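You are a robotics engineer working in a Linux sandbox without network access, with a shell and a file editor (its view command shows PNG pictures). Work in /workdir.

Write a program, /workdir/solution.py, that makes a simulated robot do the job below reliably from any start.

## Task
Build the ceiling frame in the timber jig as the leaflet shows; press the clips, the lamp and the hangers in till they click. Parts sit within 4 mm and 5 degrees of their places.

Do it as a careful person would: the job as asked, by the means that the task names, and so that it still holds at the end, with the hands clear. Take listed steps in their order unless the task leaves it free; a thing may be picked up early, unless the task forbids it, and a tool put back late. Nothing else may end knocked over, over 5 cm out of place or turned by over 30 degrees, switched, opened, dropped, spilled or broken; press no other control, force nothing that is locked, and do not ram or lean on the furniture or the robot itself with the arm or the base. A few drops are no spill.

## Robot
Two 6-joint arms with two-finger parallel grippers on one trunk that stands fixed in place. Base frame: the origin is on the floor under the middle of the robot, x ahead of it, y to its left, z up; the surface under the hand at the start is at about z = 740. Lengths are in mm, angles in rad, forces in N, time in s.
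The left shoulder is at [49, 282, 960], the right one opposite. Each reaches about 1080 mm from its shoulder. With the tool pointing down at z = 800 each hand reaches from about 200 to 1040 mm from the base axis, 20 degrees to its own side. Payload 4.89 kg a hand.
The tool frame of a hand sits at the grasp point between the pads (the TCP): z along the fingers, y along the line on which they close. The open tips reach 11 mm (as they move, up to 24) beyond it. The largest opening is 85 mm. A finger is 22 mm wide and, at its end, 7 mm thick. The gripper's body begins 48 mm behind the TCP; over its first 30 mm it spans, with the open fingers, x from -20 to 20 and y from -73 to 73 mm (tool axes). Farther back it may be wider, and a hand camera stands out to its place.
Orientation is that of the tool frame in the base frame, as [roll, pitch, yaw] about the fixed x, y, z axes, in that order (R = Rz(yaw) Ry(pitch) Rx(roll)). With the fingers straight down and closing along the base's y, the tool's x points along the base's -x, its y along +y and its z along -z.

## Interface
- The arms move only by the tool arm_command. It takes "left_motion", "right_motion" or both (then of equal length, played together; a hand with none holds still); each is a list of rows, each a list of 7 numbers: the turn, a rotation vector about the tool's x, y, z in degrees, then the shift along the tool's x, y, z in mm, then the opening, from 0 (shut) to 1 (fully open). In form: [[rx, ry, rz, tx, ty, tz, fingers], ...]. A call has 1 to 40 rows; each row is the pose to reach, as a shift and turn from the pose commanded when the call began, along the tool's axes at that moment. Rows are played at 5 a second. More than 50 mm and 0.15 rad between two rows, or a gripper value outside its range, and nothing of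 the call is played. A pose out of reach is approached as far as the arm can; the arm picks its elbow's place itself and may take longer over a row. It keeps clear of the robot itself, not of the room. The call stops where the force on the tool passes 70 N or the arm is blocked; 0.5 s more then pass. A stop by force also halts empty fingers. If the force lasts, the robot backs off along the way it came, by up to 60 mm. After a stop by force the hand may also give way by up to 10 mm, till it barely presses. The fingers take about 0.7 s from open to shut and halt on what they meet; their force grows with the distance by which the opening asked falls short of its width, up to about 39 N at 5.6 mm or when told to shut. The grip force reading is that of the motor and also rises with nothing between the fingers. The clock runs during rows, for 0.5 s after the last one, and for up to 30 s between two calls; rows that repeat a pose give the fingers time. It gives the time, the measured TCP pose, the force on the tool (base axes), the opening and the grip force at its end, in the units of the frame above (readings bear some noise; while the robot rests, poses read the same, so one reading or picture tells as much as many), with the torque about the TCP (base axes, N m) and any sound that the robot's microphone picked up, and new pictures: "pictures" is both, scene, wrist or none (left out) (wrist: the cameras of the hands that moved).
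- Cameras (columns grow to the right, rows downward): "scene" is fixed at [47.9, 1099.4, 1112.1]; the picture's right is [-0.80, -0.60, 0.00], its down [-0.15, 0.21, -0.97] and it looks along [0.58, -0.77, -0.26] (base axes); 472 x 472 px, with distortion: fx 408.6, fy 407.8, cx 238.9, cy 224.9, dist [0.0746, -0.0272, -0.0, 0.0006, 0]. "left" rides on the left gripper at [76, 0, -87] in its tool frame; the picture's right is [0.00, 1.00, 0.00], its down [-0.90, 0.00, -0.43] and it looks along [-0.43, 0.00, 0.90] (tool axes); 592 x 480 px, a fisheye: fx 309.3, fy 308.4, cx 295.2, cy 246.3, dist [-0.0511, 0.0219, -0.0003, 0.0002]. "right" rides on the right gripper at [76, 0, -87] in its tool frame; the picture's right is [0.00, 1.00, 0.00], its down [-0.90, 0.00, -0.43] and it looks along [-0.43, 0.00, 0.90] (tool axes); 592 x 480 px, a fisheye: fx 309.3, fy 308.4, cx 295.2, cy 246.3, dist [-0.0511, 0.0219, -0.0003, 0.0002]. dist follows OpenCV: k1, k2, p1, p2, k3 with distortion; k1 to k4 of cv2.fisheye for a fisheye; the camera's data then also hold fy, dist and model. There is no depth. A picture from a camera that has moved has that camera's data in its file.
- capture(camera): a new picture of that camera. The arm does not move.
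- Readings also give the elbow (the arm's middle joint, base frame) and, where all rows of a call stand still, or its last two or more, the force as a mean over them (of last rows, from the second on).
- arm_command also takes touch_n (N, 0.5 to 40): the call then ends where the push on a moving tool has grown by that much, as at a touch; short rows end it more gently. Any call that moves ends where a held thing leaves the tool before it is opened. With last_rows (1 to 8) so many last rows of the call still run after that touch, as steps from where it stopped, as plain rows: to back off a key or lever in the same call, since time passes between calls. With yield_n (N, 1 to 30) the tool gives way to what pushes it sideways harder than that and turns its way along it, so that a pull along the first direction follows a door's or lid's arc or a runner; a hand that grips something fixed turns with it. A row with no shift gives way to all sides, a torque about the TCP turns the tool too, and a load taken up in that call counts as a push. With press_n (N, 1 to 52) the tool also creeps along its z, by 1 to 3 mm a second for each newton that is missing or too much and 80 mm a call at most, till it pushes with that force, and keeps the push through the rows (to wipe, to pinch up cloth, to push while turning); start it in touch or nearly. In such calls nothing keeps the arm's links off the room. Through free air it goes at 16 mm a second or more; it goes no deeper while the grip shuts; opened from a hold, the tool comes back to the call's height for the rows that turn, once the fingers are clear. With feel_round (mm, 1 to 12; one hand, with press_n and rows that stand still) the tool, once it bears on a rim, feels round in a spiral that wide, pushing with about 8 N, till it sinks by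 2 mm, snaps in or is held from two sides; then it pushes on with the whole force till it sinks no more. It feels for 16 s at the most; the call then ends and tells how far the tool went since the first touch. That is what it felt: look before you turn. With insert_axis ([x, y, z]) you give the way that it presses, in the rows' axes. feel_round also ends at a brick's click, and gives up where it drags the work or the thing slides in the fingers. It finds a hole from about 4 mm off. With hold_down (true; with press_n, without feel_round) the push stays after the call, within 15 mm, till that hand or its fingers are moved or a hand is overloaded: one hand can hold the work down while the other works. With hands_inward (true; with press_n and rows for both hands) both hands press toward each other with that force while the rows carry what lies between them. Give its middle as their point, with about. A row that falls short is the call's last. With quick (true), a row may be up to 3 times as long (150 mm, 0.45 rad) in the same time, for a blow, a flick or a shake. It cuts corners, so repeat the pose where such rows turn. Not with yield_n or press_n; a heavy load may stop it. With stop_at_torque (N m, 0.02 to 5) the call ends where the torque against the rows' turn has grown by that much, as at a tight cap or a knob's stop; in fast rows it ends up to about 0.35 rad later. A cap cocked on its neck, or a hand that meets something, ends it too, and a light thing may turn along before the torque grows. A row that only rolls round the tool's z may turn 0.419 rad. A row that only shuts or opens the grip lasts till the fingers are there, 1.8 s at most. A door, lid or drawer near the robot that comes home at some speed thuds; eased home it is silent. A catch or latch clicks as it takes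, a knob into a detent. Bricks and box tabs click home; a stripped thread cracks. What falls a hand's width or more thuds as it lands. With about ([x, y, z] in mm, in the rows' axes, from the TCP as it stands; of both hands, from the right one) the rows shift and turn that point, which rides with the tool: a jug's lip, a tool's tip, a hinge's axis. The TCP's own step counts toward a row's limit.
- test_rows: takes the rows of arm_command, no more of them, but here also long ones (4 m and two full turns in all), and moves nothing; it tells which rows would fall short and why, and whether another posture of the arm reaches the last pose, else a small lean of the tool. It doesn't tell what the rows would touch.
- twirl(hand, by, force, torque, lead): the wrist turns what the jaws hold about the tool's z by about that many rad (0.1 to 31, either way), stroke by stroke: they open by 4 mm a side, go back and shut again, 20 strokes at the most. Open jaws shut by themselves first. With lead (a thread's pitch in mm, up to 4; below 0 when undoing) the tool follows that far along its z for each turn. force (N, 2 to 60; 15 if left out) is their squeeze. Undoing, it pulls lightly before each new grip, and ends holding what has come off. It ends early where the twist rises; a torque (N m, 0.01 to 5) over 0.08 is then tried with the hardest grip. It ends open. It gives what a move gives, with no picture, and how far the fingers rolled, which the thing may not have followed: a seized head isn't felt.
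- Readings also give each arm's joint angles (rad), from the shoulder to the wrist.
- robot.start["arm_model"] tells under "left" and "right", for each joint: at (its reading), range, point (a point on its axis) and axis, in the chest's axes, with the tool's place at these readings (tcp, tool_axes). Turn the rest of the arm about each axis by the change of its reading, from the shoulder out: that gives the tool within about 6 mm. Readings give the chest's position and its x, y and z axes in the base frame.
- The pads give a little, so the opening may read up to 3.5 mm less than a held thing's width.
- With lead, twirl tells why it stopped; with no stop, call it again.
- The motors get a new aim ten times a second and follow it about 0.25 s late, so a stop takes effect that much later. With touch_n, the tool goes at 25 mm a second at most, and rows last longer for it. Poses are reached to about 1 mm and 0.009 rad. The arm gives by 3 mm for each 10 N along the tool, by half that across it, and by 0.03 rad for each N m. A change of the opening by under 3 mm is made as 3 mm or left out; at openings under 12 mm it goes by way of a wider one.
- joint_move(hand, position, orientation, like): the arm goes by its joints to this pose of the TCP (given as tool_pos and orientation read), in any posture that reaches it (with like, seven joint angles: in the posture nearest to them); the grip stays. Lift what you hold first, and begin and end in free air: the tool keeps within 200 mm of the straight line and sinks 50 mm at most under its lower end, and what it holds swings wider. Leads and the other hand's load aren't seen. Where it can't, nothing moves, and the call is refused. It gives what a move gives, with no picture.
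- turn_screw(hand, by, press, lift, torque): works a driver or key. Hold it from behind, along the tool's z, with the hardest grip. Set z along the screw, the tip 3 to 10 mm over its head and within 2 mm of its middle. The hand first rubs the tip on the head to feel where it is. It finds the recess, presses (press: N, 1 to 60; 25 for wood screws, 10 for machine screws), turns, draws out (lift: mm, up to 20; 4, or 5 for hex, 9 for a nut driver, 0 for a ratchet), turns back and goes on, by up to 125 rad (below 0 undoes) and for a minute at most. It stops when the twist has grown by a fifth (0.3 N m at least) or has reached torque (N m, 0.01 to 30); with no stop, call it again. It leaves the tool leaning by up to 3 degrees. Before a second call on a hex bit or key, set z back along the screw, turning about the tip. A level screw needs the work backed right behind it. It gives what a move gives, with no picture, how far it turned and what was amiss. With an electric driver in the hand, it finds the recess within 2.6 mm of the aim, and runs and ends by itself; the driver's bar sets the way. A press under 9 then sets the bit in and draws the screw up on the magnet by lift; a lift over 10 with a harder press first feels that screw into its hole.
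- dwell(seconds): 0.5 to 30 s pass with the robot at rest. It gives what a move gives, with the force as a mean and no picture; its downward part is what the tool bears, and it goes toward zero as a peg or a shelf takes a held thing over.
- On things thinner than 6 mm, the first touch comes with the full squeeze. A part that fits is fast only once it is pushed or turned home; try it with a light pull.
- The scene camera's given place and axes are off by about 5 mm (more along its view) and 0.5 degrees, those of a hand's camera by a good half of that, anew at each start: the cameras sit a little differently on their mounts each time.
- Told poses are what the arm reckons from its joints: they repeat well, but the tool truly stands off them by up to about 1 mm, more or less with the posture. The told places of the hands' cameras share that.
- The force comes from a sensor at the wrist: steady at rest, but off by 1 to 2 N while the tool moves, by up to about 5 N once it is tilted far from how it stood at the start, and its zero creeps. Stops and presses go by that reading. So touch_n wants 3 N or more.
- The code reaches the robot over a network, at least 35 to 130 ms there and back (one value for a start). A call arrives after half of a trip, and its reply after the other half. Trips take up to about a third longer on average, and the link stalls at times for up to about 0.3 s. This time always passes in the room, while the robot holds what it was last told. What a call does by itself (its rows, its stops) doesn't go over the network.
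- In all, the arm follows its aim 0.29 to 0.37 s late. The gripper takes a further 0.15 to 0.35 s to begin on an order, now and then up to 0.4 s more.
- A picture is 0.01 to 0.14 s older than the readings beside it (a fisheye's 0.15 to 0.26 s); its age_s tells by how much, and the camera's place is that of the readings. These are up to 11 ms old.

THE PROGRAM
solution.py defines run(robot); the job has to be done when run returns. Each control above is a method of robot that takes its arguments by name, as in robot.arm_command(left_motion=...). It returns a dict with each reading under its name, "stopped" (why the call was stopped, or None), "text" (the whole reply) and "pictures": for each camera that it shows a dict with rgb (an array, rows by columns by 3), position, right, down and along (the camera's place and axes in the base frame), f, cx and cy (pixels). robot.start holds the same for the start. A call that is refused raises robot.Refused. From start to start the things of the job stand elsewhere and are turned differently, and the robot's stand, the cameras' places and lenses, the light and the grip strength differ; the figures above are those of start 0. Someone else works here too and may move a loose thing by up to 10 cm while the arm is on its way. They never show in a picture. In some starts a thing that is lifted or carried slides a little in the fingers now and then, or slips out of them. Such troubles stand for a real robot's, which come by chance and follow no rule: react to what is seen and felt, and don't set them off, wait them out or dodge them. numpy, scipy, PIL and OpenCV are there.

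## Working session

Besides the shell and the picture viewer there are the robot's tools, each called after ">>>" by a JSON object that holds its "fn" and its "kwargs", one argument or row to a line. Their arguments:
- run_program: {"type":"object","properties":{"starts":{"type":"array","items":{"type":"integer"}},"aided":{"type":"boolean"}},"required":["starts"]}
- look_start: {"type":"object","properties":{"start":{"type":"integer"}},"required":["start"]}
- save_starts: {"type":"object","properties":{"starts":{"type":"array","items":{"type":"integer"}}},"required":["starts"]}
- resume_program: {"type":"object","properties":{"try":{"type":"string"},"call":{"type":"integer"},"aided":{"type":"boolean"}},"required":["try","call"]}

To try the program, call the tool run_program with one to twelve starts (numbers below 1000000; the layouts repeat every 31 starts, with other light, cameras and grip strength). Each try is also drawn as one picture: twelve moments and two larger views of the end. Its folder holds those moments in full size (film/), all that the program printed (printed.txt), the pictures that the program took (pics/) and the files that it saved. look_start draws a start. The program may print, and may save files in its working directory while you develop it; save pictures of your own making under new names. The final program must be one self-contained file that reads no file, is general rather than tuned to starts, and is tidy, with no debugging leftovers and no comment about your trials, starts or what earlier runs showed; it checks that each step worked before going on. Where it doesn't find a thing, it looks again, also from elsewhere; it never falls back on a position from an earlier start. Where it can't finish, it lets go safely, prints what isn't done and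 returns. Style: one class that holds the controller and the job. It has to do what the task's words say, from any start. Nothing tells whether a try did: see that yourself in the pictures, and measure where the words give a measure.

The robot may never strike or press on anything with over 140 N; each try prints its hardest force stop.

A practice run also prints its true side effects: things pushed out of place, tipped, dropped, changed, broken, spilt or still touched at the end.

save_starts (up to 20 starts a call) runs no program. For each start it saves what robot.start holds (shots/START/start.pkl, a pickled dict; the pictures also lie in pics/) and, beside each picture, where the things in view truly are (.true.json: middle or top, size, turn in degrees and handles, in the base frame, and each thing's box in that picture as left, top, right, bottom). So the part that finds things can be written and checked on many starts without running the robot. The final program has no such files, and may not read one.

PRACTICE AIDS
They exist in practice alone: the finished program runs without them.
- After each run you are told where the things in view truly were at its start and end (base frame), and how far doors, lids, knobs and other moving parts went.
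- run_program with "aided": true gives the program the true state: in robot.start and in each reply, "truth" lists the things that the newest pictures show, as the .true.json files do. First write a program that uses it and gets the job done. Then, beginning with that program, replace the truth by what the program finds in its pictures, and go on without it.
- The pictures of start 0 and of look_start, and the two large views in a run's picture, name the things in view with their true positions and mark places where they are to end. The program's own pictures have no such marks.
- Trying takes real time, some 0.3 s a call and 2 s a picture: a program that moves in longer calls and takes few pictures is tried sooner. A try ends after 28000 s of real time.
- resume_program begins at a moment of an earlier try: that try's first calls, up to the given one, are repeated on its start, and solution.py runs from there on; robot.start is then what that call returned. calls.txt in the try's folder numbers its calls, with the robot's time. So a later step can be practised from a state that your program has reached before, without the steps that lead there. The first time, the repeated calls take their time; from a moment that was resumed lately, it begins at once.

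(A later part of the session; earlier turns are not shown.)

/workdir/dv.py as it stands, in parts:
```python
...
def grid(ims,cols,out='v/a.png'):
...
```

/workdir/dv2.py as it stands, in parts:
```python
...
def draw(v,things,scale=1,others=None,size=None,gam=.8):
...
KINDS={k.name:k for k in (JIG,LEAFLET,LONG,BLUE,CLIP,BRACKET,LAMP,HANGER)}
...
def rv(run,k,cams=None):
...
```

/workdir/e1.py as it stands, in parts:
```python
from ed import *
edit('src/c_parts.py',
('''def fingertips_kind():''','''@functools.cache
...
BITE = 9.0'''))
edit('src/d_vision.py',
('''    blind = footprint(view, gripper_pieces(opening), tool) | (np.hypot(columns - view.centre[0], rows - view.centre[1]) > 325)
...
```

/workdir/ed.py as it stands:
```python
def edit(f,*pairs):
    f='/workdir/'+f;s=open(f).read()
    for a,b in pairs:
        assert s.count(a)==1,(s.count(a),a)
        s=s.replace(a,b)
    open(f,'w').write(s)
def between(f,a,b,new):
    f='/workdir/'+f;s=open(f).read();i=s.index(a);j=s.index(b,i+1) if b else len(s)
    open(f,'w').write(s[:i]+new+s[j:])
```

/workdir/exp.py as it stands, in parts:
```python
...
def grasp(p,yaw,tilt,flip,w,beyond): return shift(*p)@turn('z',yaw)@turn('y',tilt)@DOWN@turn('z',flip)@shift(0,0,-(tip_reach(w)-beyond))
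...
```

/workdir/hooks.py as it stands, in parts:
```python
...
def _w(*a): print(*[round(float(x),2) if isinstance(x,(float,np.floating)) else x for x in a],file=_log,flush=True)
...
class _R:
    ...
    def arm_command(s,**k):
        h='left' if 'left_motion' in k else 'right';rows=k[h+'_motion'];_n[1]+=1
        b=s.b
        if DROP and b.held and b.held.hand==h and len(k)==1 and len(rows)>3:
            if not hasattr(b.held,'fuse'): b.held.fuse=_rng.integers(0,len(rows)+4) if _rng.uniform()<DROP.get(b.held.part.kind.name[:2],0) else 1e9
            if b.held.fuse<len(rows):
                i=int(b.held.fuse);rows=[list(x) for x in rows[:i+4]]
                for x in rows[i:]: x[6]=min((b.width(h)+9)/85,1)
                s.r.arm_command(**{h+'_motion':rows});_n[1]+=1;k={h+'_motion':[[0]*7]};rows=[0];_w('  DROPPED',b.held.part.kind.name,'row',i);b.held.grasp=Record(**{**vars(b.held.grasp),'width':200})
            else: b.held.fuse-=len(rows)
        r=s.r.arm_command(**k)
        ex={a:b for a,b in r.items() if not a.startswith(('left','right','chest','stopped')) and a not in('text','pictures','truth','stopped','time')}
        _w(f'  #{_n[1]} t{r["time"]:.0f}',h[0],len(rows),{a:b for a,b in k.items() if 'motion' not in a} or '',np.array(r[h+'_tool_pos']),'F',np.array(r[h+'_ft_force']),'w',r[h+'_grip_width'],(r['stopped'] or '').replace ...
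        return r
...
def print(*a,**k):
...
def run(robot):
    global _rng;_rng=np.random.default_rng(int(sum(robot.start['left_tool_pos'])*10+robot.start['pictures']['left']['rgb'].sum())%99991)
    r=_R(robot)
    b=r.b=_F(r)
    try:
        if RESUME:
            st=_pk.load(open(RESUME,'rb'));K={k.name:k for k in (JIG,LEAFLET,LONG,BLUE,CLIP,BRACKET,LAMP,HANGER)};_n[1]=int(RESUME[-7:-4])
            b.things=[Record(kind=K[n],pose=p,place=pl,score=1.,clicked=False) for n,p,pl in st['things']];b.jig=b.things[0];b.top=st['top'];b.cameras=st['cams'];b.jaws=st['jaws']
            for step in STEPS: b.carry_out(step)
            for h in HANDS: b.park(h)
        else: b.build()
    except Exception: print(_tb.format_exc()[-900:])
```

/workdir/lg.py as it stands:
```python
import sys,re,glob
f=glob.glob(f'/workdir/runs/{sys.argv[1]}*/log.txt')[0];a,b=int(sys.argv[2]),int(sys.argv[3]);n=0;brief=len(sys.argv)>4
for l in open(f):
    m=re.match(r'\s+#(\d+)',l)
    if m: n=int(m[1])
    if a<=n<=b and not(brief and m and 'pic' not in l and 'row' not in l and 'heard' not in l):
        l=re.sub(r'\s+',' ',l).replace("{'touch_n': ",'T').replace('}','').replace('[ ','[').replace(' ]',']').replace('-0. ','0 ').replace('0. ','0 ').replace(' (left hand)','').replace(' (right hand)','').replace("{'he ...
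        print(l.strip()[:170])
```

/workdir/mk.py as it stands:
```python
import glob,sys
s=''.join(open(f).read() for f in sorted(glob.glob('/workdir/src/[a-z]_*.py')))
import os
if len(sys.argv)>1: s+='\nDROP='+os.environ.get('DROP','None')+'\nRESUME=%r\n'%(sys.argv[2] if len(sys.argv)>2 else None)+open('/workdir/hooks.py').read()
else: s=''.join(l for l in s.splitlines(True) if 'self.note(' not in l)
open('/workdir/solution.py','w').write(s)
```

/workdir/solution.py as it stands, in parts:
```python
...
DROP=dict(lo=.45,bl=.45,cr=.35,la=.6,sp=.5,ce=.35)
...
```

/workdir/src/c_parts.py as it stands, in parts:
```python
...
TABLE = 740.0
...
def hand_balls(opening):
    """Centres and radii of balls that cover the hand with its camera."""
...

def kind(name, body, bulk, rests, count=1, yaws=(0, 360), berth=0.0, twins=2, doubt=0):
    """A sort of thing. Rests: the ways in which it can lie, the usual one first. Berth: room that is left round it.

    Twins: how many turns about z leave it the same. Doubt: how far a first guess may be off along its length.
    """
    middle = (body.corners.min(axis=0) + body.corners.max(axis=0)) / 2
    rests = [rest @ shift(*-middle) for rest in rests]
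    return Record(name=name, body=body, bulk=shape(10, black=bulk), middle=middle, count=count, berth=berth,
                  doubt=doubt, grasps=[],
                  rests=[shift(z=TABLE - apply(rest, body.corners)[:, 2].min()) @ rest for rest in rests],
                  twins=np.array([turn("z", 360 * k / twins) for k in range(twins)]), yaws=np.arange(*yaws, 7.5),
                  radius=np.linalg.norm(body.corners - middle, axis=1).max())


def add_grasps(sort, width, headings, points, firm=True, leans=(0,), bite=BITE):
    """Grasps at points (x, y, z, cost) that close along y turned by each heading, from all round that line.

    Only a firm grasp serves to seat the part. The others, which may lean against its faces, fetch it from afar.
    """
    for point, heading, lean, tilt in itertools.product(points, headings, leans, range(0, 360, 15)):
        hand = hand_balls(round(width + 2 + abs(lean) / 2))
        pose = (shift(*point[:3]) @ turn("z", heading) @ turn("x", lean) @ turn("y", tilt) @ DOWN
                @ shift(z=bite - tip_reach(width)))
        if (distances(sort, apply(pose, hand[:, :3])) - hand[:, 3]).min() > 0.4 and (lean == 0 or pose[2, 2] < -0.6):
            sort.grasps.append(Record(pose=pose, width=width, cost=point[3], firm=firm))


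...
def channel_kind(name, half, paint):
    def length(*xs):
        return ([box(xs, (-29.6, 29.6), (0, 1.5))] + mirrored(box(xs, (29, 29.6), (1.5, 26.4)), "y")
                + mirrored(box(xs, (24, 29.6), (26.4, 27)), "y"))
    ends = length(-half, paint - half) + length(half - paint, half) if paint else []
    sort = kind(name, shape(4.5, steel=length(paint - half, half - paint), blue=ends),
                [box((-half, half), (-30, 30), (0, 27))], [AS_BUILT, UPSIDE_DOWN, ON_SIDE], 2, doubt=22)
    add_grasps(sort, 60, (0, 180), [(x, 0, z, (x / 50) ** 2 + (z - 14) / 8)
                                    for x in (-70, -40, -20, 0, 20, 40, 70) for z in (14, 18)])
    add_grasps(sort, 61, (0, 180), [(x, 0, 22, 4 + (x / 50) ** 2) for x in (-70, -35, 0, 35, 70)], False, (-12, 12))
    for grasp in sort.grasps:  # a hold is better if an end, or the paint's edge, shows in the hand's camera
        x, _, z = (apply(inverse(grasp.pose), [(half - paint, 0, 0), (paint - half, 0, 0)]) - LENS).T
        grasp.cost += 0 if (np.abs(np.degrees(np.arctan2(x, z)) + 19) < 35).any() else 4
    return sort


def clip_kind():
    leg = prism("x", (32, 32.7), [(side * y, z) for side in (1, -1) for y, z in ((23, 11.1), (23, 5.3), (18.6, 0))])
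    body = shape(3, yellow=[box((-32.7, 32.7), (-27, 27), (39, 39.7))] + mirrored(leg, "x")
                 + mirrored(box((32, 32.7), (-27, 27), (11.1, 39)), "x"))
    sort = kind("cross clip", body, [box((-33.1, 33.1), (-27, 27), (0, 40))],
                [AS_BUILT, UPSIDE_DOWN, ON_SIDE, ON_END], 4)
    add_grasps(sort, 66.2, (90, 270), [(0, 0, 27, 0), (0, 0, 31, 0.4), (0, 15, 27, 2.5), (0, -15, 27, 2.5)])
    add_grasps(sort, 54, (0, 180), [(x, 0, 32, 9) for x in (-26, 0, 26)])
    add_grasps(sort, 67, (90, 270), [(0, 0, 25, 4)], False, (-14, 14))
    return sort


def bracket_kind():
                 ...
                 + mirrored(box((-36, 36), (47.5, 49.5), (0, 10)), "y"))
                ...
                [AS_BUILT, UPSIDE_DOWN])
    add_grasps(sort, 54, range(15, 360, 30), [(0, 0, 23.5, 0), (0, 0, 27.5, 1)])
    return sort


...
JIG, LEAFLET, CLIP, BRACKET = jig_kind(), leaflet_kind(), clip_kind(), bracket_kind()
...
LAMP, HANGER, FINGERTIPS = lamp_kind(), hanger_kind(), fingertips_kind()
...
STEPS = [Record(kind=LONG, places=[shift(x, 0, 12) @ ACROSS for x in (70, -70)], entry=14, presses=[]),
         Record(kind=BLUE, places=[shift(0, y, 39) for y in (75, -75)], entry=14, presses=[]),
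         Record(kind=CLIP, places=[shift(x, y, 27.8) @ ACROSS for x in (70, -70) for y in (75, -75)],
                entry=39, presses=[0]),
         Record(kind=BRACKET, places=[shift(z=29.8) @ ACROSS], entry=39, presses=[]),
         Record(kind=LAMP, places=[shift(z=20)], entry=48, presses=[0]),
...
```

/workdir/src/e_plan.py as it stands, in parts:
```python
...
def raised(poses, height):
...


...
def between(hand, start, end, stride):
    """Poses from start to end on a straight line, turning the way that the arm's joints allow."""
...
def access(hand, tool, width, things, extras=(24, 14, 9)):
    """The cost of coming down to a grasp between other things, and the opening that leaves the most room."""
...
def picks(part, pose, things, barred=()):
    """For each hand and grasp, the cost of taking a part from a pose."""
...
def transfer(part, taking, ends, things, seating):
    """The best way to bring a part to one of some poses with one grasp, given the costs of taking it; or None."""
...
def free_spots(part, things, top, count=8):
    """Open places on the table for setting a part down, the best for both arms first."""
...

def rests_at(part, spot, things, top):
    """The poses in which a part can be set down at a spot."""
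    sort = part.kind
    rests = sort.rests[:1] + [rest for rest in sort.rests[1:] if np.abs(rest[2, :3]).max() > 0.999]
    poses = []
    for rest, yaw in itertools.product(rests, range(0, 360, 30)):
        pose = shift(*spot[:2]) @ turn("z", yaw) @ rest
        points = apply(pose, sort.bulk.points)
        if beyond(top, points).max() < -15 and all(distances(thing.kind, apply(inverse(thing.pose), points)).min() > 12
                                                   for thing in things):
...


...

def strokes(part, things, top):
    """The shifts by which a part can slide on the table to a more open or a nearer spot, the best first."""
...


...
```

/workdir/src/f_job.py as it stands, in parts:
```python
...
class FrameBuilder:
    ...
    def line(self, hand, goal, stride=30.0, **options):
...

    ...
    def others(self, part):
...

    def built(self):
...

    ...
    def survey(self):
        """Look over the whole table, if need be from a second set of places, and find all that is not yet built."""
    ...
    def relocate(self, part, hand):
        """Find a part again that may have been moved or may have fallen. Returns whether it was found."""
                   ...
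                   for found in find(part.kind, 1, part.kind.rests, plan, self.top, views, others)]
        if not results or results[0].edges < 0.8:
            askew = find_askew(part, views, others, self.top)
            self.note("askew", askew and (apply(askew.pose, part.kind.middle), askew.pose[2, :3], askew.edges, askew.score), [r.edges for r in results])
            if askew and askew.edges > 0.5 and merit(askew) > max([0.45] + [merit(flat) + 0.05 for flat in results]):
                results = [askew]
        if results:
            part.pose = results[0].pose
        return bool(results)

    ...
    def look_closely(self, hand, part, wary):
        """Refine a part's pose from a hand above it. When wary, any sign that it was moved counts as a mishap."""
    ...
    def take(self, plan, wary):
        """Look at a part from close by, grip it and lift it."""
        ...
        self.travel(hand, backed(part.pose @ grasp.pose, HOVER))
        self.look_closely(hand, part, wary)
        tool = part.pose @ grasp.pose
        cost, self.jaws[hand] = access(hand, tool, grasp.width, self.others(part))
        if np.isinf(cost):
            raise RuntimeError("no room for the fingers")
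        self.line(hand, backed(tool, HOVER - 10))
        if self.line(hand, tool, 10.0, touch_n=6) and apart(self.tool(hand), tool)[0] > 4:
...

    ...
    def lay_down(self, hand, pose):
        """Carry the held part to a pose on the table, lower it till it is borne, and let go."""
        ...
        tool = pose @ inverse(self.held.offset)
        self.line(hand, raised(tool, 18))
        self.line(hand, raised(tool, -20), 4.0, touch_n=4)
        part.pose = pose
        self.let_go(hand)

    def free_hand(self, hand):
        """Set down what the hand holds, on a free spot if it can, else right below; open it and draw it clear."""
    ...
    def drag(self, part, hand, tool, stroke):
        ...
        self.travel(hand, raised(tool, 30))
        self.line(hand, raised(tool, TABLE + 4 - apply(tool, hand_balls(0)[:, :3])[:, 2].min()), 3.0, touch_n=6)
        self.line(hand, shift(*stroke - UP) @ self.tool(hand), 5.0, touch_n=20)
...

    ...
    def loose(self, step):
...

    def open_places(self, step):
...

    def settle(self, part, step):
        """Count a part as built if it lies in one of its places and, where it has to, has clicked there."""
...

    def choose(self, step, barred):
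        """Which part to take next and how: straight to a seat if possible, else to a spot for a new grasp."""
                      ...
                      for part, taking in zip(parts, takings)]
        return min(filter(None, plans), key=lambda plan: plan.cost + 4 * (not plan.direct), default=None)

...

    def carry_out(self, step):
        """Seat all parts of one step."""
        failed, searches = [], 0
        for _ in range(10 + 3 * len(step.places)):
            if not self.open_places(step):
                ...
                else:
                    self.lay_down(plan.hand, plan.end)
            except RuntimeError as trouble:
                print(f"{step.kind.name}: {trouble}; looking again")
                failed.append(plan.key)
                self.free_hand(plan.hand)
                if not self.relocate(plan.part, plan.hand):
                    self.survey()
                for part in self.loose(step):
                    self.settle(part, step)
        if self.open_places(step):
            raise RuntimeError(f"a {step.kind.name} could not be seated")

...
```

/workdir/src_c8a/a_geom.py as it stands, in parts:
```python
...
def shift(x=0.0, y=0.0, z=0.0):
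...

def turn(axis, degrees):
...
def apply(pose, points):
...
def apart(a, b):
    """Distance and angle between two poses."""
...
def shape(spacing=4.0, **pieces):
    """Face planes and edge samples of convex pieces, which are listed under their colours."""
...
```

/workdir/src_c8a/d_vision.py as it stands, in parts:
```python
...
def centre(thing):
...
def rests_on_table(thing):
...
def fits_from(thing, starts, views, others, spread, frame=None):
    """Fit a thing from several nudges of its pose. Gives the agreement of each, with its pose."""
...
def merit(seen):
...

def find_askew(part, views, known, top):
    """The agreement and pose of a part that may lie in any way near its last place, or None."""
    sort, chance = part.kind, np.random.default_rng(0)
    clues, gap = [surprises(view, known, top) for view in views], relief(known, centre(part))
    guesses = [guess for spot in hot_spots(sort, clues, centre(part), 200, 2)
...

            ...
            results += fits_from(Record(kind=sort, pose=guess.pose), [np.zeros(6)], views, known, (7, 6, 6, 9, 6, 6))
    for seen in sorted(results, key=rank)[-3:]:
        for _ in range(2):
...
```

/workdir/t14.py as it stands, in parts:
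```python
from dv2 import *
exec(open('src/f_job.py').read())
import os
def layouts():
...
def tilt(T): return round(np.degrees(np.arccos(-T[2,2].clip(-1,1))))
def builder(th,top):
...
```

```bash
cd /workdir; export OMP_NUM_THREADS=1 OPENBLAS_NUM_THREADS=1; python - <<'EOF'
from ed import *
edit('src/c_parts.py',
('''def kind(name, body, bulk,''','''def grounded(body, pose):
    """A body's pose, raised or lowered till it stands on the table."""
    return shift(z=TABLE - apply(pose, body.corners)[:, 2].min()) @ pose


def kind(name, body, bulk,'''),
('''    rests = [rest @ shift(*-middle) for rest in rests]
    return Record(name=name, body=body, bulk=shape(10, black=bulk), middle=middle, count=count, berth=berth,
                  doubt=doubt, grasps=[],
                  rests=[shift(z=TABLE - apply(rest, body.corners)[:, 2].min()) @ rest for rest in rests],
''','''    return Record(name=name, body=body, bulk=shape(10, black=bulk), middle=middle, count=count, berth=berth,
                  doubt=doubt, grasps=[], rests=[grounded(body, rest @ shift(*-middle)) for rest in rests],
'''),
('''    Only a firm grasp serves to seat the part. The others, which may lean against its faces, fetch it from afar.
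''','''    Only a firm grasp serves to seat the part. The others, which may lean against its faces, fetch it or turn it over.
'''),
('''        hand = hand_balls(round(width + 2 + abs(lean) / 2))
''','''        slant = abs(lean) % 90
        hand = hand_balls(round(width + 2 + slant / 2))
'''),
("(lean == 0 or pose[2, 2] < -0.6)","(slant == 0 or pose[2, 2] < -0.6)"),
('''[(x, 0, 22, 4 + (x / 50) ** 2) for x in (-70, -35, 0, 35, 70)], False, (-12, 12))
''','''[(x, 0, 22, 4 + (x / 50) ** 2) for x in (-70, -35, 0, 35, 70)], False, (-12, 12))
    add_grasps(sort, 60, (0, 180), [(x, 0, 14, 10) for x in (20 - half, half - 20)], False)
    add_grasps(sort, 27, (0,), [(0, y, 13.5, 8) for y in (-21, 21)], False, (-90, 90))
'''),
('''[(0, 0, 23.5, 0), (0, 0, 27.5, 1)])
''','''[(0, 0, 23.5, 0), (0, 0, 27.5, 1)])
    add_grasps(sort, 80, (90, 270), [(0, y, 6, 12) for y in (-25, 0, 25)], False)
'''))
edit('src/e_plan.py',
('''def rests_at(part, spot, things, top):
    """The poses in which a part can be set down at a spot."""
    sort = part.kind
    rests = sort.rests[:1] + [rest for rest in sort.rests[1:] if np.abs(rest[2, :3]).max() > 0.999]
    poses = []
    for rest, yaw in itertools.product(rests, range(0, 360, 30)):
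        pose = shift(*spot[:2]) @ turn("z", yaw) @ rest
        points = apply(pose, sort.bulk.points)
''','''def steady_rests(sort):
    return sort.rests[:1] + [rest for rest in sort.rests[1:] if np.abs(rest[2, :3]).max() > 0.999]


def rests_at(part, spot, things, top, rests=None):
    """The poses in which a part can be set down at a spot."""
    poses = []
    for rest, yaw in itertools.product(rests or steady_rests(part.kind), range(0, 360, 30)):
        pose = shift(*spot[:2]) @ turn("z", yaw) @ rest
        points = apply(pose, part.kind.bulk.points)
'''),
('''def strokes(part,''','''def righting(part, taking, things, top):
    """A transfer that sets an overturned part down more upright or else so that it tips upright; or None."""
    sort = part.kind
    tipping = [[grounded(sort.body, turn(axis, side * tilt) @ shift(*-sort.middle))
                for axis in "xy" for side in (1, -1)] for tilt in (25, 50)]
    for rests in [steady_rests(sort)] + tipping:
        rests = [rest for rest in rests if rest[2, 2] > part.pose[2, 2] + 0.5]
        for spot in free_spots(part, things, top) if rests else []:
            plan = transfer(part, taking, rests_at(part, spot, things, top, rests), things, False)
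            if plan:
                return plan
    return None


def strokes(part,'''))
edit('src/d_vision.py',
('''def find_askew(part, views, known, top):
    """The agreement and pose of a part that may lie in any way near its last place, or None."""
    sort, chance = part.kind, np.random.default_rng(0)
    clues,''','''def polished(sort, seen, views, known, rank):
    """The best of a fit and of further fits from poses about it."""
    for starts in np.random.default_rng(0).normal(size=(2, 5, 6)) * (4, 3, 3, 7, *[min(300 / sort.radius, 6)] * 2):
        trials = fits_from(Record(kind=sort, pose=seen.pose), starts, views, known, (5, 4, 4, 6, 4, 4))
        seen = max([seen] + trials, key=rank)
    return seen


def find_at_seats(sort, seats, views, known):
    """The agreement and pose of each part that has fallen into one of these seats, or nearly so."""
    rough = [fits_from(Record(kind=sort, pose=seat), [np.zeros(6)], views, known, (4, 4, 4, 6, 6, 6))[0]
             for seat in seats]
    results = [polished(sort, seen, views, known, merit) for seen in rough if merit(seen) > 0.4]
    return [seen for seen in results if seen.edges > 0.6]


def find_askew(part, views, known, top):
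    """The agreement and pose of a part that may lie in any way near its last place, or None."""
    sort = part.kind
    clues,'''))
between('src/d_vision.py','''    for seen in sorted(results, key=rank)[-3:]:''',None,'''    return max((polished(sort, seen, views, known, rank) for seen in sorted(results, key=rank)[-3:]), key=rank)
''')
edit('src/f_job.py',
('''        if not results or results[0].edges < 0.8:
''','''        seats = [self.jig.pose @ place for place in self.open_places(step_of(part.kind))]
        results += find_at_seats(part.kind, seats, views, others)
        if all(seen.edges < 0.8 for seen in results):
'''),
("[merit(flat) + 0.05 for flat in results]","[merit(seen) + 0.05 for seen in results]"),
("part.pose = results[0].pose","part.pose = max(results, key=merit).pose"),
('''        self.look_closely(hand, part, wary)
        tool = part.pose @ grasp.pose
        cost, self.jaws[hand] = access(hand, tool, grasp.width, self.others(part))
        if np.isinf(cost):
            raise RuntimeError("no room for the fingers")
''','''        planned = part.pose @ grasp.pose
        self.look_closely(hand, part, wary)
        tool = part.pose @ grasp.pose
        cost, opening = access(hand, tool, grasp.width, self.others(part))
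        if np.isfinite(cost):
            self.jaws[hand] = opening
        elif apart(planned, tool)[0] > 3:
            raise RuntimeError("no room for the fingers")
'''),
("raised(tool, TABLE + 4 - apply(","raised(tool, TABLE - 3 - apply("),
('''        return min(filter(None, plans), key''','''        if not any(plans):
            plans = [righting(part, taking, self.others(part), self.top) for part, taking in zip(parts, takings)]
        return min(filter(None, plans), key'''),
("range(10 + 3 * len(step.places))","range(14 + 4 * len(step.places))"),
('''                    self.lay_down(plan.hand, plan.end)
            except RuntimeError as trouble:
                print(f"{step.kind.name}: {trouble}; looking again")
                failed.append(plan.key)
                self.free_hand(plan.hand)
                if not self.relocate(plan.part, plan.hand):
                    self.survey()
                for part in self.loose(step):
                    self.settle(part, step)
''','''                    self.lay_down(plan.hand, plan.end)
                    if not rests_on_table(plan.part):
                        self.take_stock(plan.part, plan.hand)
            except RuntimeError as trouble:
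                print(f"{step.kind.name}: {trouble}; looking again")
                failed.append(plan.key)
                self.free_hand(plan.hand)
                self.take_stock(plan.part, plan.hand)
                if step.kind is LAMP and all(map(rests_on_table, self.loose(step))):
                    self.check_bracket(plan.hand)
'''),
('''    def carry_out(self, step):
''','''    def take_stock(self, part, hand):
        """Find a part again, if need be by a survey, and count it as built if it has come to lie in its place."""
        step = step_of(part.kind)
        if not self.relocate(part, hand):
            self.survey()
        for thing in self.loose(step):
            self.settle(thing, step)

    def check_bracket(self, hand):
        """The bracket merely lies in its place, so a mishap with the lamp can shift it. If so, seat it anew."""
        bracket = next(thing for thing in self.things if thing.kind is BRACKET)
        if not any(thing.kind is LAMP for thing in self.built()):
            bracket.place = None
            self.relocate(bracket, hand)
            self.settle(bracket, step_of(BRACKET))
            self.carry_out(step_of(BRACKET))

    def carry_out(self, step):
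'''))
open('src/c_parts.py','a').write('''

def step_of(sort):
    return next(step for step in STEPS if step.kind is sort)
''')
EOF
tail -5 src/d_vision.py
cat > t84.py <<'EOF'
from t14 import *
L=layouts();print({k.name[:6]:len(k.grasps) for k in KINDS.values()})
for s in map(int,sys.argv[1:]):
  for k,r in ((0,1),(0,2),(1,1),(1,2),(2,1),(2,2),(2,3),(3,1),(4,3),(5,2)):
    T,top=L[s];T=[Record(**vars(t)) for t in T];b=builder(T,top);st=STEPS[k]
    for q in STEPS[:k+1]:
        for t,pl in list(zip([t for t in b.things if t.kind is q.kind],q.places))[:-1 if q is st else None]: t.place=pl;t.pose=b.jig.pose@pl
    p=b.loose(st)[0];p.pose=shift(*centre(p)[:2])@turn('z',np.degrees(np.arctan2(p.pose[1,0],p.pose[0,0])))@p.kind.rests[r];o=[];t0=time.time()
    for _ in range(4):
        q=b.choose(st,[])
        if q is None: o.append('NONE');break
        o.append(f'{"D" if q.direct else ""}{q.hand[0]}{q.cost:.0f} w{q.grasp.width} t{tilt(p.pose@q.grasp.pose)},{tilt(q.end@q.grasp.pose)} up{q.end[2,2]:.2f}');p.pose=q.end
        if q.direct: break
        if not rests_on_table(p): p.pose=shift(*centre(p)[:2])@turn('z',np.degrees(np.arctan2(p.pose[1,0],p.pose[0,0])))@p.kind.rests[0]
    print(s,p.kind.name[:9],r,'%.0fs'%(time.time()-t0),*o,sep=' | ',flush=True)
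EOF
python t84.py 3 > /tmp/o1 2>&1 & python t84.py 20 > /tmp/o2 2>&1; wait; cat /tmp/o1 /tmp/o2
```

```text
    results = []
    for guess in guesses:
        if guess.score is best.score and guess.worth > 0.6 * best.worth:
            results += fits_from(Record(kind=sort, pose=guess.pose), [np.zeros(6)], views, known, (7, 6, 6, 9, 6, 6))
    return max((polished(sort, seen, views, known, rank) for seen in sorted(results, key=rank)[-3:]), key=rank)
{'jig': 0, 'leafle': 0, 'long c': 562, 'blue-e': 568, 'cross ': 308, 'lamp b': 248, 'spot l': 360, 'ceilin': 1092}
3 | long chan | 1 | 1s | NONE
3 | long chan | 2 | 3s | l25 w27 t45,57 up0.64 | Dl3 w60 t15,15 up1.00
3 | blue-ende | 1 | 2s | NONE
3 | blue-ende | 2 | 3s | l23 w27 t0,40 up0.64 | Dl2 w60 t0,0 up1.00
3 | cross cli | 1 | 2s | NONE
3 | cross cli | 2 | 1s | Dr6 w66.2 t45,45 up1.00
3 | cross cli | 3 | 6s | r16 w54 t45,45 up1.00 | Dl2 w66.2 t0,0 up1.00
3 | lamp brac | 1 | 1s | NONE
3 | spot lamp | 3 | 3s | r14 w46 t45,52 up0.12 | Dr5 w44 t38,45 up1.00
3 | ceiling h | 2 | 39s | l18 w6 t44,60 up1.00 | Dl3 w32 t30,30 up1.00
{'jig': 0, 'leafle': 0, 'long c': 562, 'blue-e': 568, 'cross ': 308, 'lamp b': 248, 'spot l': 360, 'ceilin': 1092}
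20 | long chan | 1 | 1s | NONE
20 | long chan | 2 | 2s | l25 w27 t30,67 up0.64 | Dl4 w60 t15,15 up1.00
20 | blue-ende | 1 | 2s | NONE
20 | blue-ende | 2 | 3s | l23 w27 t0,40 up0.64 | Dl2 w60 t0,0 up1.00
20 | cross cli | 1 | 1s | NONE
20 | cross cli | 2 | 1s | Dr6 w66.2 t45,45 up1.00
20 | cross cli | 3 | 4s | r13 w54 t15,50 up0.91 | Dl2 w66.2 t0,0 up1.00
20 | lamp brac | 1 | 2s | NONE
20 | spot lamp | 3 | 3s | l14 w46 t45,52 up0.12 | Dr5 w44 t38,45 up1.00
20 | ceiling h | 2 | 4s | l21 w6 t20,66 up0.91 | Dr5 w32 t45,45 up1.00
```

```bash
cd /workdir; export OMP_NUM_THREADS=1 OPENBLAS_NUM_THREADS=1; python - <<'EOF'
from ed import *
edit('src/c_parts.py',
("[(x, 0, 14, 10) for x in (20 - half, half - 20)], False)","[(x, 0, z, 10) for x in (20 - half, half - 20) for z in (7, 14)], False)"),
("""    add_grasps(sort, 67, (90, 270)""","""    add_grasps(sort, 66.2, (90, 270), [(0, 0, 19, 4)], False)
    add_grasps(sort, 67, (90, 270)"""))
EOF
sed -i 's/for k,r in ((0,1).*:$/for k,r in ((0,1),(1,1),(2,1),(3,1)):/' t84.py
sed -i 's/^    for _ in range(4):/    tk=picks(p,p.pose,b.others(p));o.append(sorted({(p.kind.grasps[j].width,tilt(p.pose@p.kind.grasps[j].pose)) for _,j in np.argwhere(np.isfinite(tk))}))\n&/' t84.py
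python t84.py 3 7 > /tmp/o1 2>&1 & python t84.py 20 11 > /tmp/o2 2>&1; wait; cat /tmp/o1 /tmp/o2 | cut -c1-220
```

```text
{'jig': 0, 'leafle': 0, 'long c': 632, 'blue-e': 638, 'cross ': 356, 'lamp b': 248, 'spot l': 360, 'ceilin': 1092}
3 | long chan | 1 | 2s | [(60, 0), (60, 15), (60, 30), (60, 45)] | NONE
3 | blue-ende | 1 | 6s | [(60, 0), (60, 15), (60, 30), (60, 45), (60, 60)] | l18 w60 t60,70 up0.64 | Dl2 w60 t0,0 up1.00
3 | cross cli | 1 | 16s | [(66.2, 0), (66.2, 15), (66.2, 30), (66.2, 45), (66.2, 60)] | r15 w66.2 t45,45 up0.00 | Dl6 w66.2 t45,45 up1.00
3 | lamp brac | 1 | 2s | [(80, 0), (80, 15), (80, 30), (80, 45)] | NONE
7 | long chan | 1 | 4s | [(60, 0), (60, 15), (60, 30), (60, 45), (60, 60)] | r18 w60 t60,70 up0.64 | Dr4 w60 t15,15 up1.00
7 | blue-ende | 1 | 7s | [(60, 0), (60, 15), (60, 30), (60, 45), (60, 60)] | l18 w60 t60,70 up0.64 | Dl2 w60 t0,0 up1.00
7 | cross cli | 1 | 14s | [(66.2, 0), (66.2, 15), (66.2, 30), (66.2, 45), (66.2, 60)] | r15 w66.2 t45,45 up0.00 | Dl6 w66.2 t45,45 up1.00
7 | lamp brac | 1 | 2s | [(80, 0), (80, 15), (80, 30), (80, 45)] | NONE
{'jig': 0, 'leafle': 0, 'long c': 632, 'blue-e': 638, 'cross ': 356, 'lamp b': 248, 'spot l': 360, 'ceilin': 1092}
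20 | long chan | 1 | 4s | [(60, 0), (60, 15), (60, 30), (60, 45), (60, 60)] | r18 w60 t60,70 up0.64 | Dl4 w60 t15,15 up1.00
20 | blue-ende | 1 | 4s | [(60, 0), (60, 15), (60, 30), (60, 45), (60, 60)] | l18 w60 t60,70 up0.64 | Dl2 w60 t0,0 up1.00
20 | cross cli | 1 | 14s | [(66.2, 0), (66.2, 15), (66.2, 30), (66.2, 45)] | r16 w66.2 t30,60 up0.00 | Dr6 w66.2 t45,45 up1.00
20 | lamp brac | 1 | 2s | [(80, 0), (80, 15), (80, 30), (80, 45), (80, 60)] | NONE
11 | long chan | 1 | 3s | [(60, 0), (60, 15), (60, 30), (60, 45), (60, 60)] | r28 w60 t60,70 up0.64 | Dl4 w60 t15,15 up1.00
11 | blue-ende | 1 | 5s | [(60, 0), (60, 15), (60, 30), (60, 45), (60, 60)] | l18 w60 t60,70 up0.64 | Dl2 w60 t0,0 up1.00
11 | cross cli | 1 | 12s | [(66.2, 0), (66.2, 15), (66.2, 30), (66.2, 45)] | r15 w66.2 t45,45 up0.00 | Dl6 w66.2 t45,45 up1.00
11 | lamp brac | 1 | 1s | [(80, 0), (80, 15), (80, 30), (80, 45)] | NONE
```

```bash
cd /workdir; export OMP_NUM_THREADS=1 OPENBLAS_NUM_THREADS=1; python - <<'EOF'
from ed import *
edit('src/e_plan.py',("for tilt in (25, 50)]","for tilt in (25, 50, 65)]"))
edit('hooks.py',("""            for step in STEPS: b.carry_out(step)
""","""            for step in STEPS:
                if DROP and step.kind.name[:2] in DROP.get('flip',()) and b.open_places(step):
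                    p=b.loose(step)[0];O=b.others(p);tk=picks(p,p.pose,O)
                    pl=next(filter(None,(transfer(p,tk,rests_at(p,sp,O,b.top,[grounded(p.kind.body,turn('y' if p.kind.doubt else 'x',a*t)@shift(*-p.kind.middle)) for a in (1,-1)]),O,False) for t in (135,125,115,105) for sp in free_spots(p,O,b.top))),None)
                    _w('FLIP',pl and (pl.grasp.width,pl.end[2,2]))
                    if pl: b.take(pl,False);b.lay_down(pl.hand,pl.end);b.take_stock(p,pl.hand)
                b.carry_out(step)
"""))
EOF
sed -i 's/for k,r in ((0,1).*:$/for k,r in ((0,1),(3,1)):/' t84.py; python t84.py 3 7 20| cut -c1-200; ls runs/024_start148/state2[56]*; DROP="dict(flip=['la'])" python mk.py dev /workdir/runs/024_start148/state264.pkl; python -c "import solution" && rm -f log.txt
```

```text
{'jig': 0, 'leafle': 0, 'long c': 632, 'blue-e': 638, 'cross ': 356, 'lamp b': 248, 'spot l': 360, 'ceilin': 1092}
3 | long chan | 1 | 3s | [(60, 0), (60, 15), (60, 30), (60, 45)] | NONE
3 | lamp brac | 1 | 3s | [(80, 0), (80, 15), (80, 30), (80, 45)] | r23 w80 t45,70 up0.42 | Dl2 w54 t0,0 up1.00
7 | long chan | 1 | 4s | [(60, 0), (60, 15), (60, 30), (60, 45), (60, 60)] | r18 w60 t60,70 up0.64 | Dr4 w60 t15,15 up1.00
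7 | lamp brac | 1 | 3s | [(80, 0), (80, 15), (80, 30), (80, 45)] | r23 w80 t45,70 up0.42 | Dl2 w54 t0,0 up1.00
20 | long chan | 1 | 3s | [(60, 0), (60, 15), (60, 30), (60, 45), (60, 60)] | r18 w60 t60,70 up0.64 | Dl4 w60 t15,15 up1.00
20 | lamp brac | 1 | 4s | [(80, 0), (80, 15), (80, 30), (80, 45), (80, 60)] | r23 w80 t60,55 up0.42 | Dl2 w54 t0,0 up1.00
runs/024_start148/state264.pkl
```

>>> {"fn": "resume_program", "kwargs": {
  "try": "024_start148",
  "call": 264,
  "aided": true
}}

```text
start 148: the program ran to its end; ended at 1158 s after 164 calls; force stops 0; side effects: none; picture: runs/025_start148/film.png
truly, at the start (base frame, mm): long channel middle [758.0, 359.0, 753.0], turned -2.0 degrees; blue-ended channel middle [742.0, 655.0, 753.0], turned -124.0 degrees; long channel middle [983.0, 588.0, 753.0], turned -68.0 degrees; blue-ended channel middle [703.0, -48.0, 753.0], turned -6.0 degrees; lamp bracket middle [840.0, -215.0, 753.0], turned -89.0 degrees; cross clip middle [667.0, -325.0, 760.0], turned 114.0 degrees; cross clip middle [645.0, -193.0, 760.0], turned 33.0 degrees; ceiling hanger middle [852.0, 474.0, 756.0], turned 77.0 degrees; cross clip middle [738.0, -179.0, 760.0], turned -86.0 degrees; cross clip middle [849.0, -329.0, 760.0], turned 95.0 degrees; ceiling hanger middle [1020.0, -139.0, 756.0], turned -177.0 degrees; spot lamp middle [896.0, -45.0, 767.0], turned 42.0 degrees
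truly, at the end (base frame, mm): long channel middle [715.0, 150.0, 765.0], turned 90.0 degrees; blue-ended channel middle [785.0, 225.0, 792.0], turned -180.0 degrees; long channel middle [855.0, 150.0, 765.0], turned -90.0 degrees; blue-ended channel middle [785.0, 75.0, 792.0], turned 0.0 degrees; lamp bracket middle [785.0, 150.0, 783.0], turned 90.0 degrees; cross clip middle [855.0, 225.0, 788.0], turned 90.0 degrees; cross clip middle [855.0, 75.0, 788.0], turned -90.0 degrees; ceiling hanger middle [785.0, 75.0, 852.0], turned -180.0 degrees; cross clip middle [715.0, 75.0, 788.0], turned -90.0 degrees; cross clip middle [715.0, 225.0, 788.0], turned 90.0 degrees; ceiling hanger middle [785.0, 225.0, 852.0], turned 180.0 degrees; spot lamp middle [785.0, 150.0, 795.0], turned -139.0 degrees
#280 cross clip: the part is not where it was; looking again
```

```bash
cd /workdir; python lg.py 025 264 360 b | cut -c1-170 | grep -v "fit jig\| pic \|inhand\|askew"
```

```text
* close [-0.9 -1.1 -0.8 0 0 -0.2] 0.89 0.84
HELD true [12.5 -0.4 25.2] mine [1. 0 9.8] tilt 165 180 yaw 45.0 -135
HELD true [12.9 0 25.3] mine [1. 0 9.8] tilt 107 90 yaw -29.0 150
#275 t728 l 10 T4 [676.2 413.5 780.9] F [1.5 1.6 0.3] w 66.9 row 5: touch
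== cross clip direct left cost 5.8 from [680 420 767.] to [854.8 74.7 767.8] tilt 60,30
* close [0 -2.6 9.4 0 0.1 -0.] 0.91 0.61
!! cross clip: the part is not where it was; looking again
relocated True [684. 428. 767.] [0 1. 0.] true [([685.0, 429.0, 767.0], 90)]
== cross clip direct left cost 5.8 from [684. 428. 767.] to [854.8 74.7 767.8] tilt 60,30
* close [-0.6 -0.1 0.9 0 -0.4 -0.] 0.86 0.67
HELD true [2.8 -0.5 14.3] mine [3. 0.2 15.2] tilt 90 90 yaw -30.0 150
HELD true [2.8 0.6 15.1] mine [3. 0.1 15.1] tilt 0 0 yaw -90.0 90
#300 t804 l 16 T6 [850.8 75.2 803.9] F [0.7 1. 0.6] w 66.5 row 16: touch
* touch [1.3 0.1 1.3]
#302 t808 l 3 [850.2 74.9 802.3] F [-4.5 0.6 20.5] w 66.5 'snap'
fit cross [-0.2 -0.6 0 0 0 0.2] e0.86 c0.70 sh0.67
* seated [-0.2 -0.6 0 0 0 0.2] 0.86
FLIP (54, np.float64(-0.42261826174069933))
* close [0.2 -0.1 0.3 0 0 0.1] 0.67 0.68
HELD true [10 -0.5 22.1] mine [10.1 -0.1 21.9] tilt 0 1 yaw -89.0 91
HELD true [10.5 0.2 22.2] mine [10.1 -0.3 21.8] tilt 116 116 yaw -150.0 30
#319 t846 r 10 T4 [723.7 -169.2 781.3] F [2. -1. -0.5] w 54.0 row 7: touch
relocated True [716.9 -126.7 755.2] [0 0 -1.] true [([718.0, -127.0, 753.0], 180)]
== lamp bracket RELAY right cost 22.9 from [716.9 -126.7 755.2] to [698.4 -150 784.9] tilt 59,55
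* close [-0.4 -1.4 -0.1 -0.2 0 -0.1] 0.73 0.89
HELD true [5.4 0.3 31.3] mine [6.8 0 29.8] tilt 180 179 yaw -131.0 -131
HELD true [5.2 -0.2 32.8] mine [6.8 0 29.8] tilt 66 65 yaw -90.0 -90
#339 t919 r 10 T4 [689.5 -150 813.3] F [-1.4 -0.1 0.5] w 80.6 row 7: touch
relocated True [675. -150.1 752.8] [0 0 1.] true [([675.0, -150.0, 753.0], 0)]
== lamp bracket direct left cost 2.3 from [675. -150.1 752.8] to [784.8 149.7 769.8] tilt 0,0
* close [0.3 0.1 1. 0 0 0.] 0.85 0.77
HELD true [-0.7 -0.2 21.1] mine [-0.7 0.1 22.] tilt 0 0 yaw -90.0 -90
HELD true [-0.7 -0.2 20.9] mine [-0.6 0 21.7] tilt 0 0 yaw 90.0 90
#360 t1002 l 16 T6 [784.5 150 804.4] F [0.4 -0.5 0.6] w 54.0 row 16: touch
* touch [-0.1 -0.4 0.1]
```

```bash
cd /workdir; export OMP_NUM_THREADS=1 OPENBLAS_NUM_THREADS=1; python lg.py 025 0 277 | cut -c1-170 ; python - <<'EOF'
from dv2 import *
ims=[]
for k in (0,1,2):
    v=rv('025',k);ims.append(draw(v,[t for t in v.things if t.kind is CLIP and t.place is None],1))
grid(ims,3)
EOF
```

```text
== cross clip RELAY left cost 16.2 from [609.2 -36.8 759.9] to [670.1 402.8 767.] tilt 45,45
#265 t710 l 17 [605. -32.6 822.4] F [1.1 0.8 0.2] w 85.1
#266 pic 0
* close [-0.9 -1.1 -0.8 0 0 -0.2] 0.89 0.84
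#267 t711 l 1 [606.7 -33. 811.1] F [1.1 1.6 -0.5] w 85.1
#268 t714 l 5 T6 [606.3 -32.5 767.4] F [0.7 1. -0.1] w 85.1
#269 t716 l 1 [606.3 -32.4 767.5] F [0.4 1.2 -0.1] w 66.5
#270 t717 l 2 [606. -32.5 816.7] F [1. 1.3 -1.4] w 66.9
#271 pic 1
HELD true [12.5 -0.4 25.2] mine [1. 0 9.8] tilt 165 180 yaw 45.0 -135
#272 t725 l 35 [675.6 413.5 812.8] F [1.6 1.6 -0.6] w 66.9
#273 pic 2
HELD true [12.9 0 25.3] mine [1. 0 9.8] tilt 107 90 yaw -29.0 150
#274 t726 l 1 [675.7 413.5 791.9] F [0.8 1. -0.4] w 66.9
#275 t728 l 10 T4 [676.2 413.5 780.9] F [1.5 1.6 0.3] w 66.9 row 5: touch
#276 t729 l 1 [676.1 413.6 781.] F [1.2 1.3 0.2] w 76.8
#277 t730 l 2 [676.2 413.4 835.8] F [1.4 0.7 0.] w 76.8
== cross clip direct left cost 5.8 from [680 420 767.] to [854.8 74.7 767.8] tilt 60,30
```

View /workdir/v/a.png

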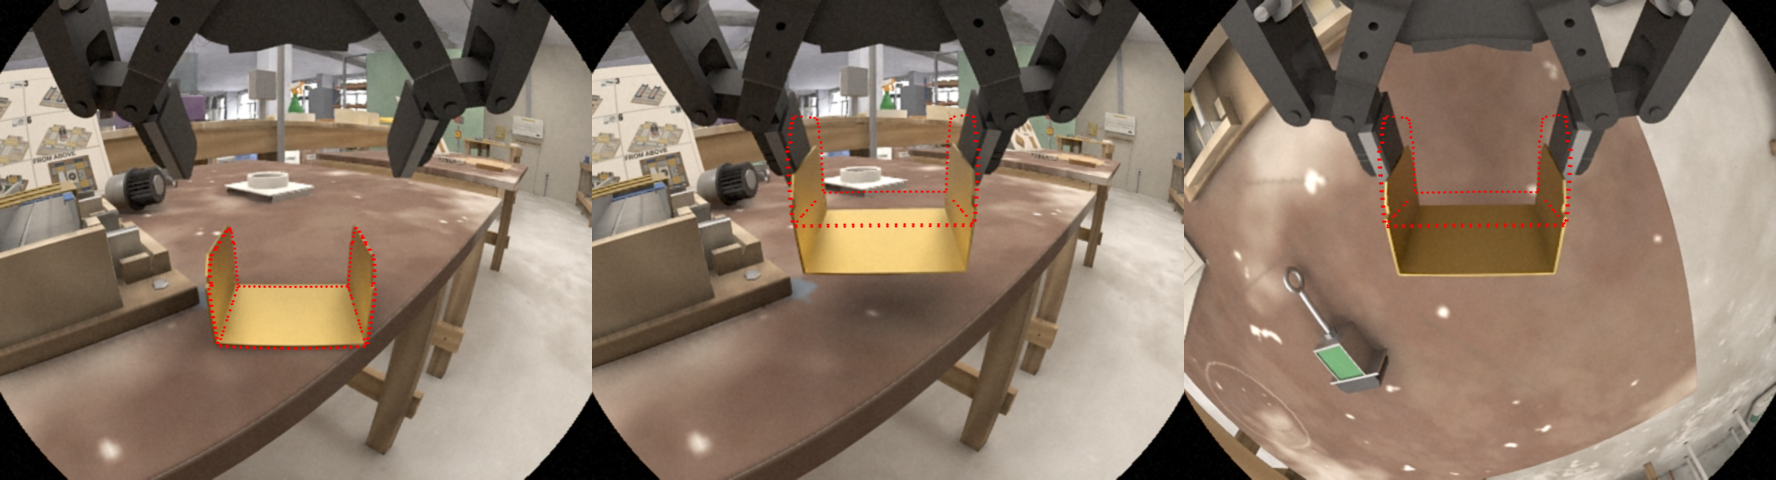

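```bash
cd /workdir; export OMP_NUM_THREADS=1 OPENBLAS_NUM_THREADS=1; python - <<'EOF'
from ed import *
edit('src/f_job.py',("""        self.line(hand, raised(tool, 18))
        self.line(hand, raised(tool, -20), 4.0, touch_n=4)
""","""        if not self.line(hand, raised(tool, 18), 5.0, touch_n=8):
            self.line(hand, raised(tool, -20), 4.0, touch_n=4)
"""))
edit('hooks.py',("if DROP and b.held and b.held.hand==h and len(k)==1 and len(rows)>3:","if DROP and b.held and b.held.hand==h and len(k)==1 and len(rows)>9:"))
EOF
DROP="dict(lo=.35,bl=.45,cr=.4,la=.65,sp=.55,ce=.45)" python mk.py dev; python -c "import solution" && rm -f log.txt
```

```text
(no output)
```

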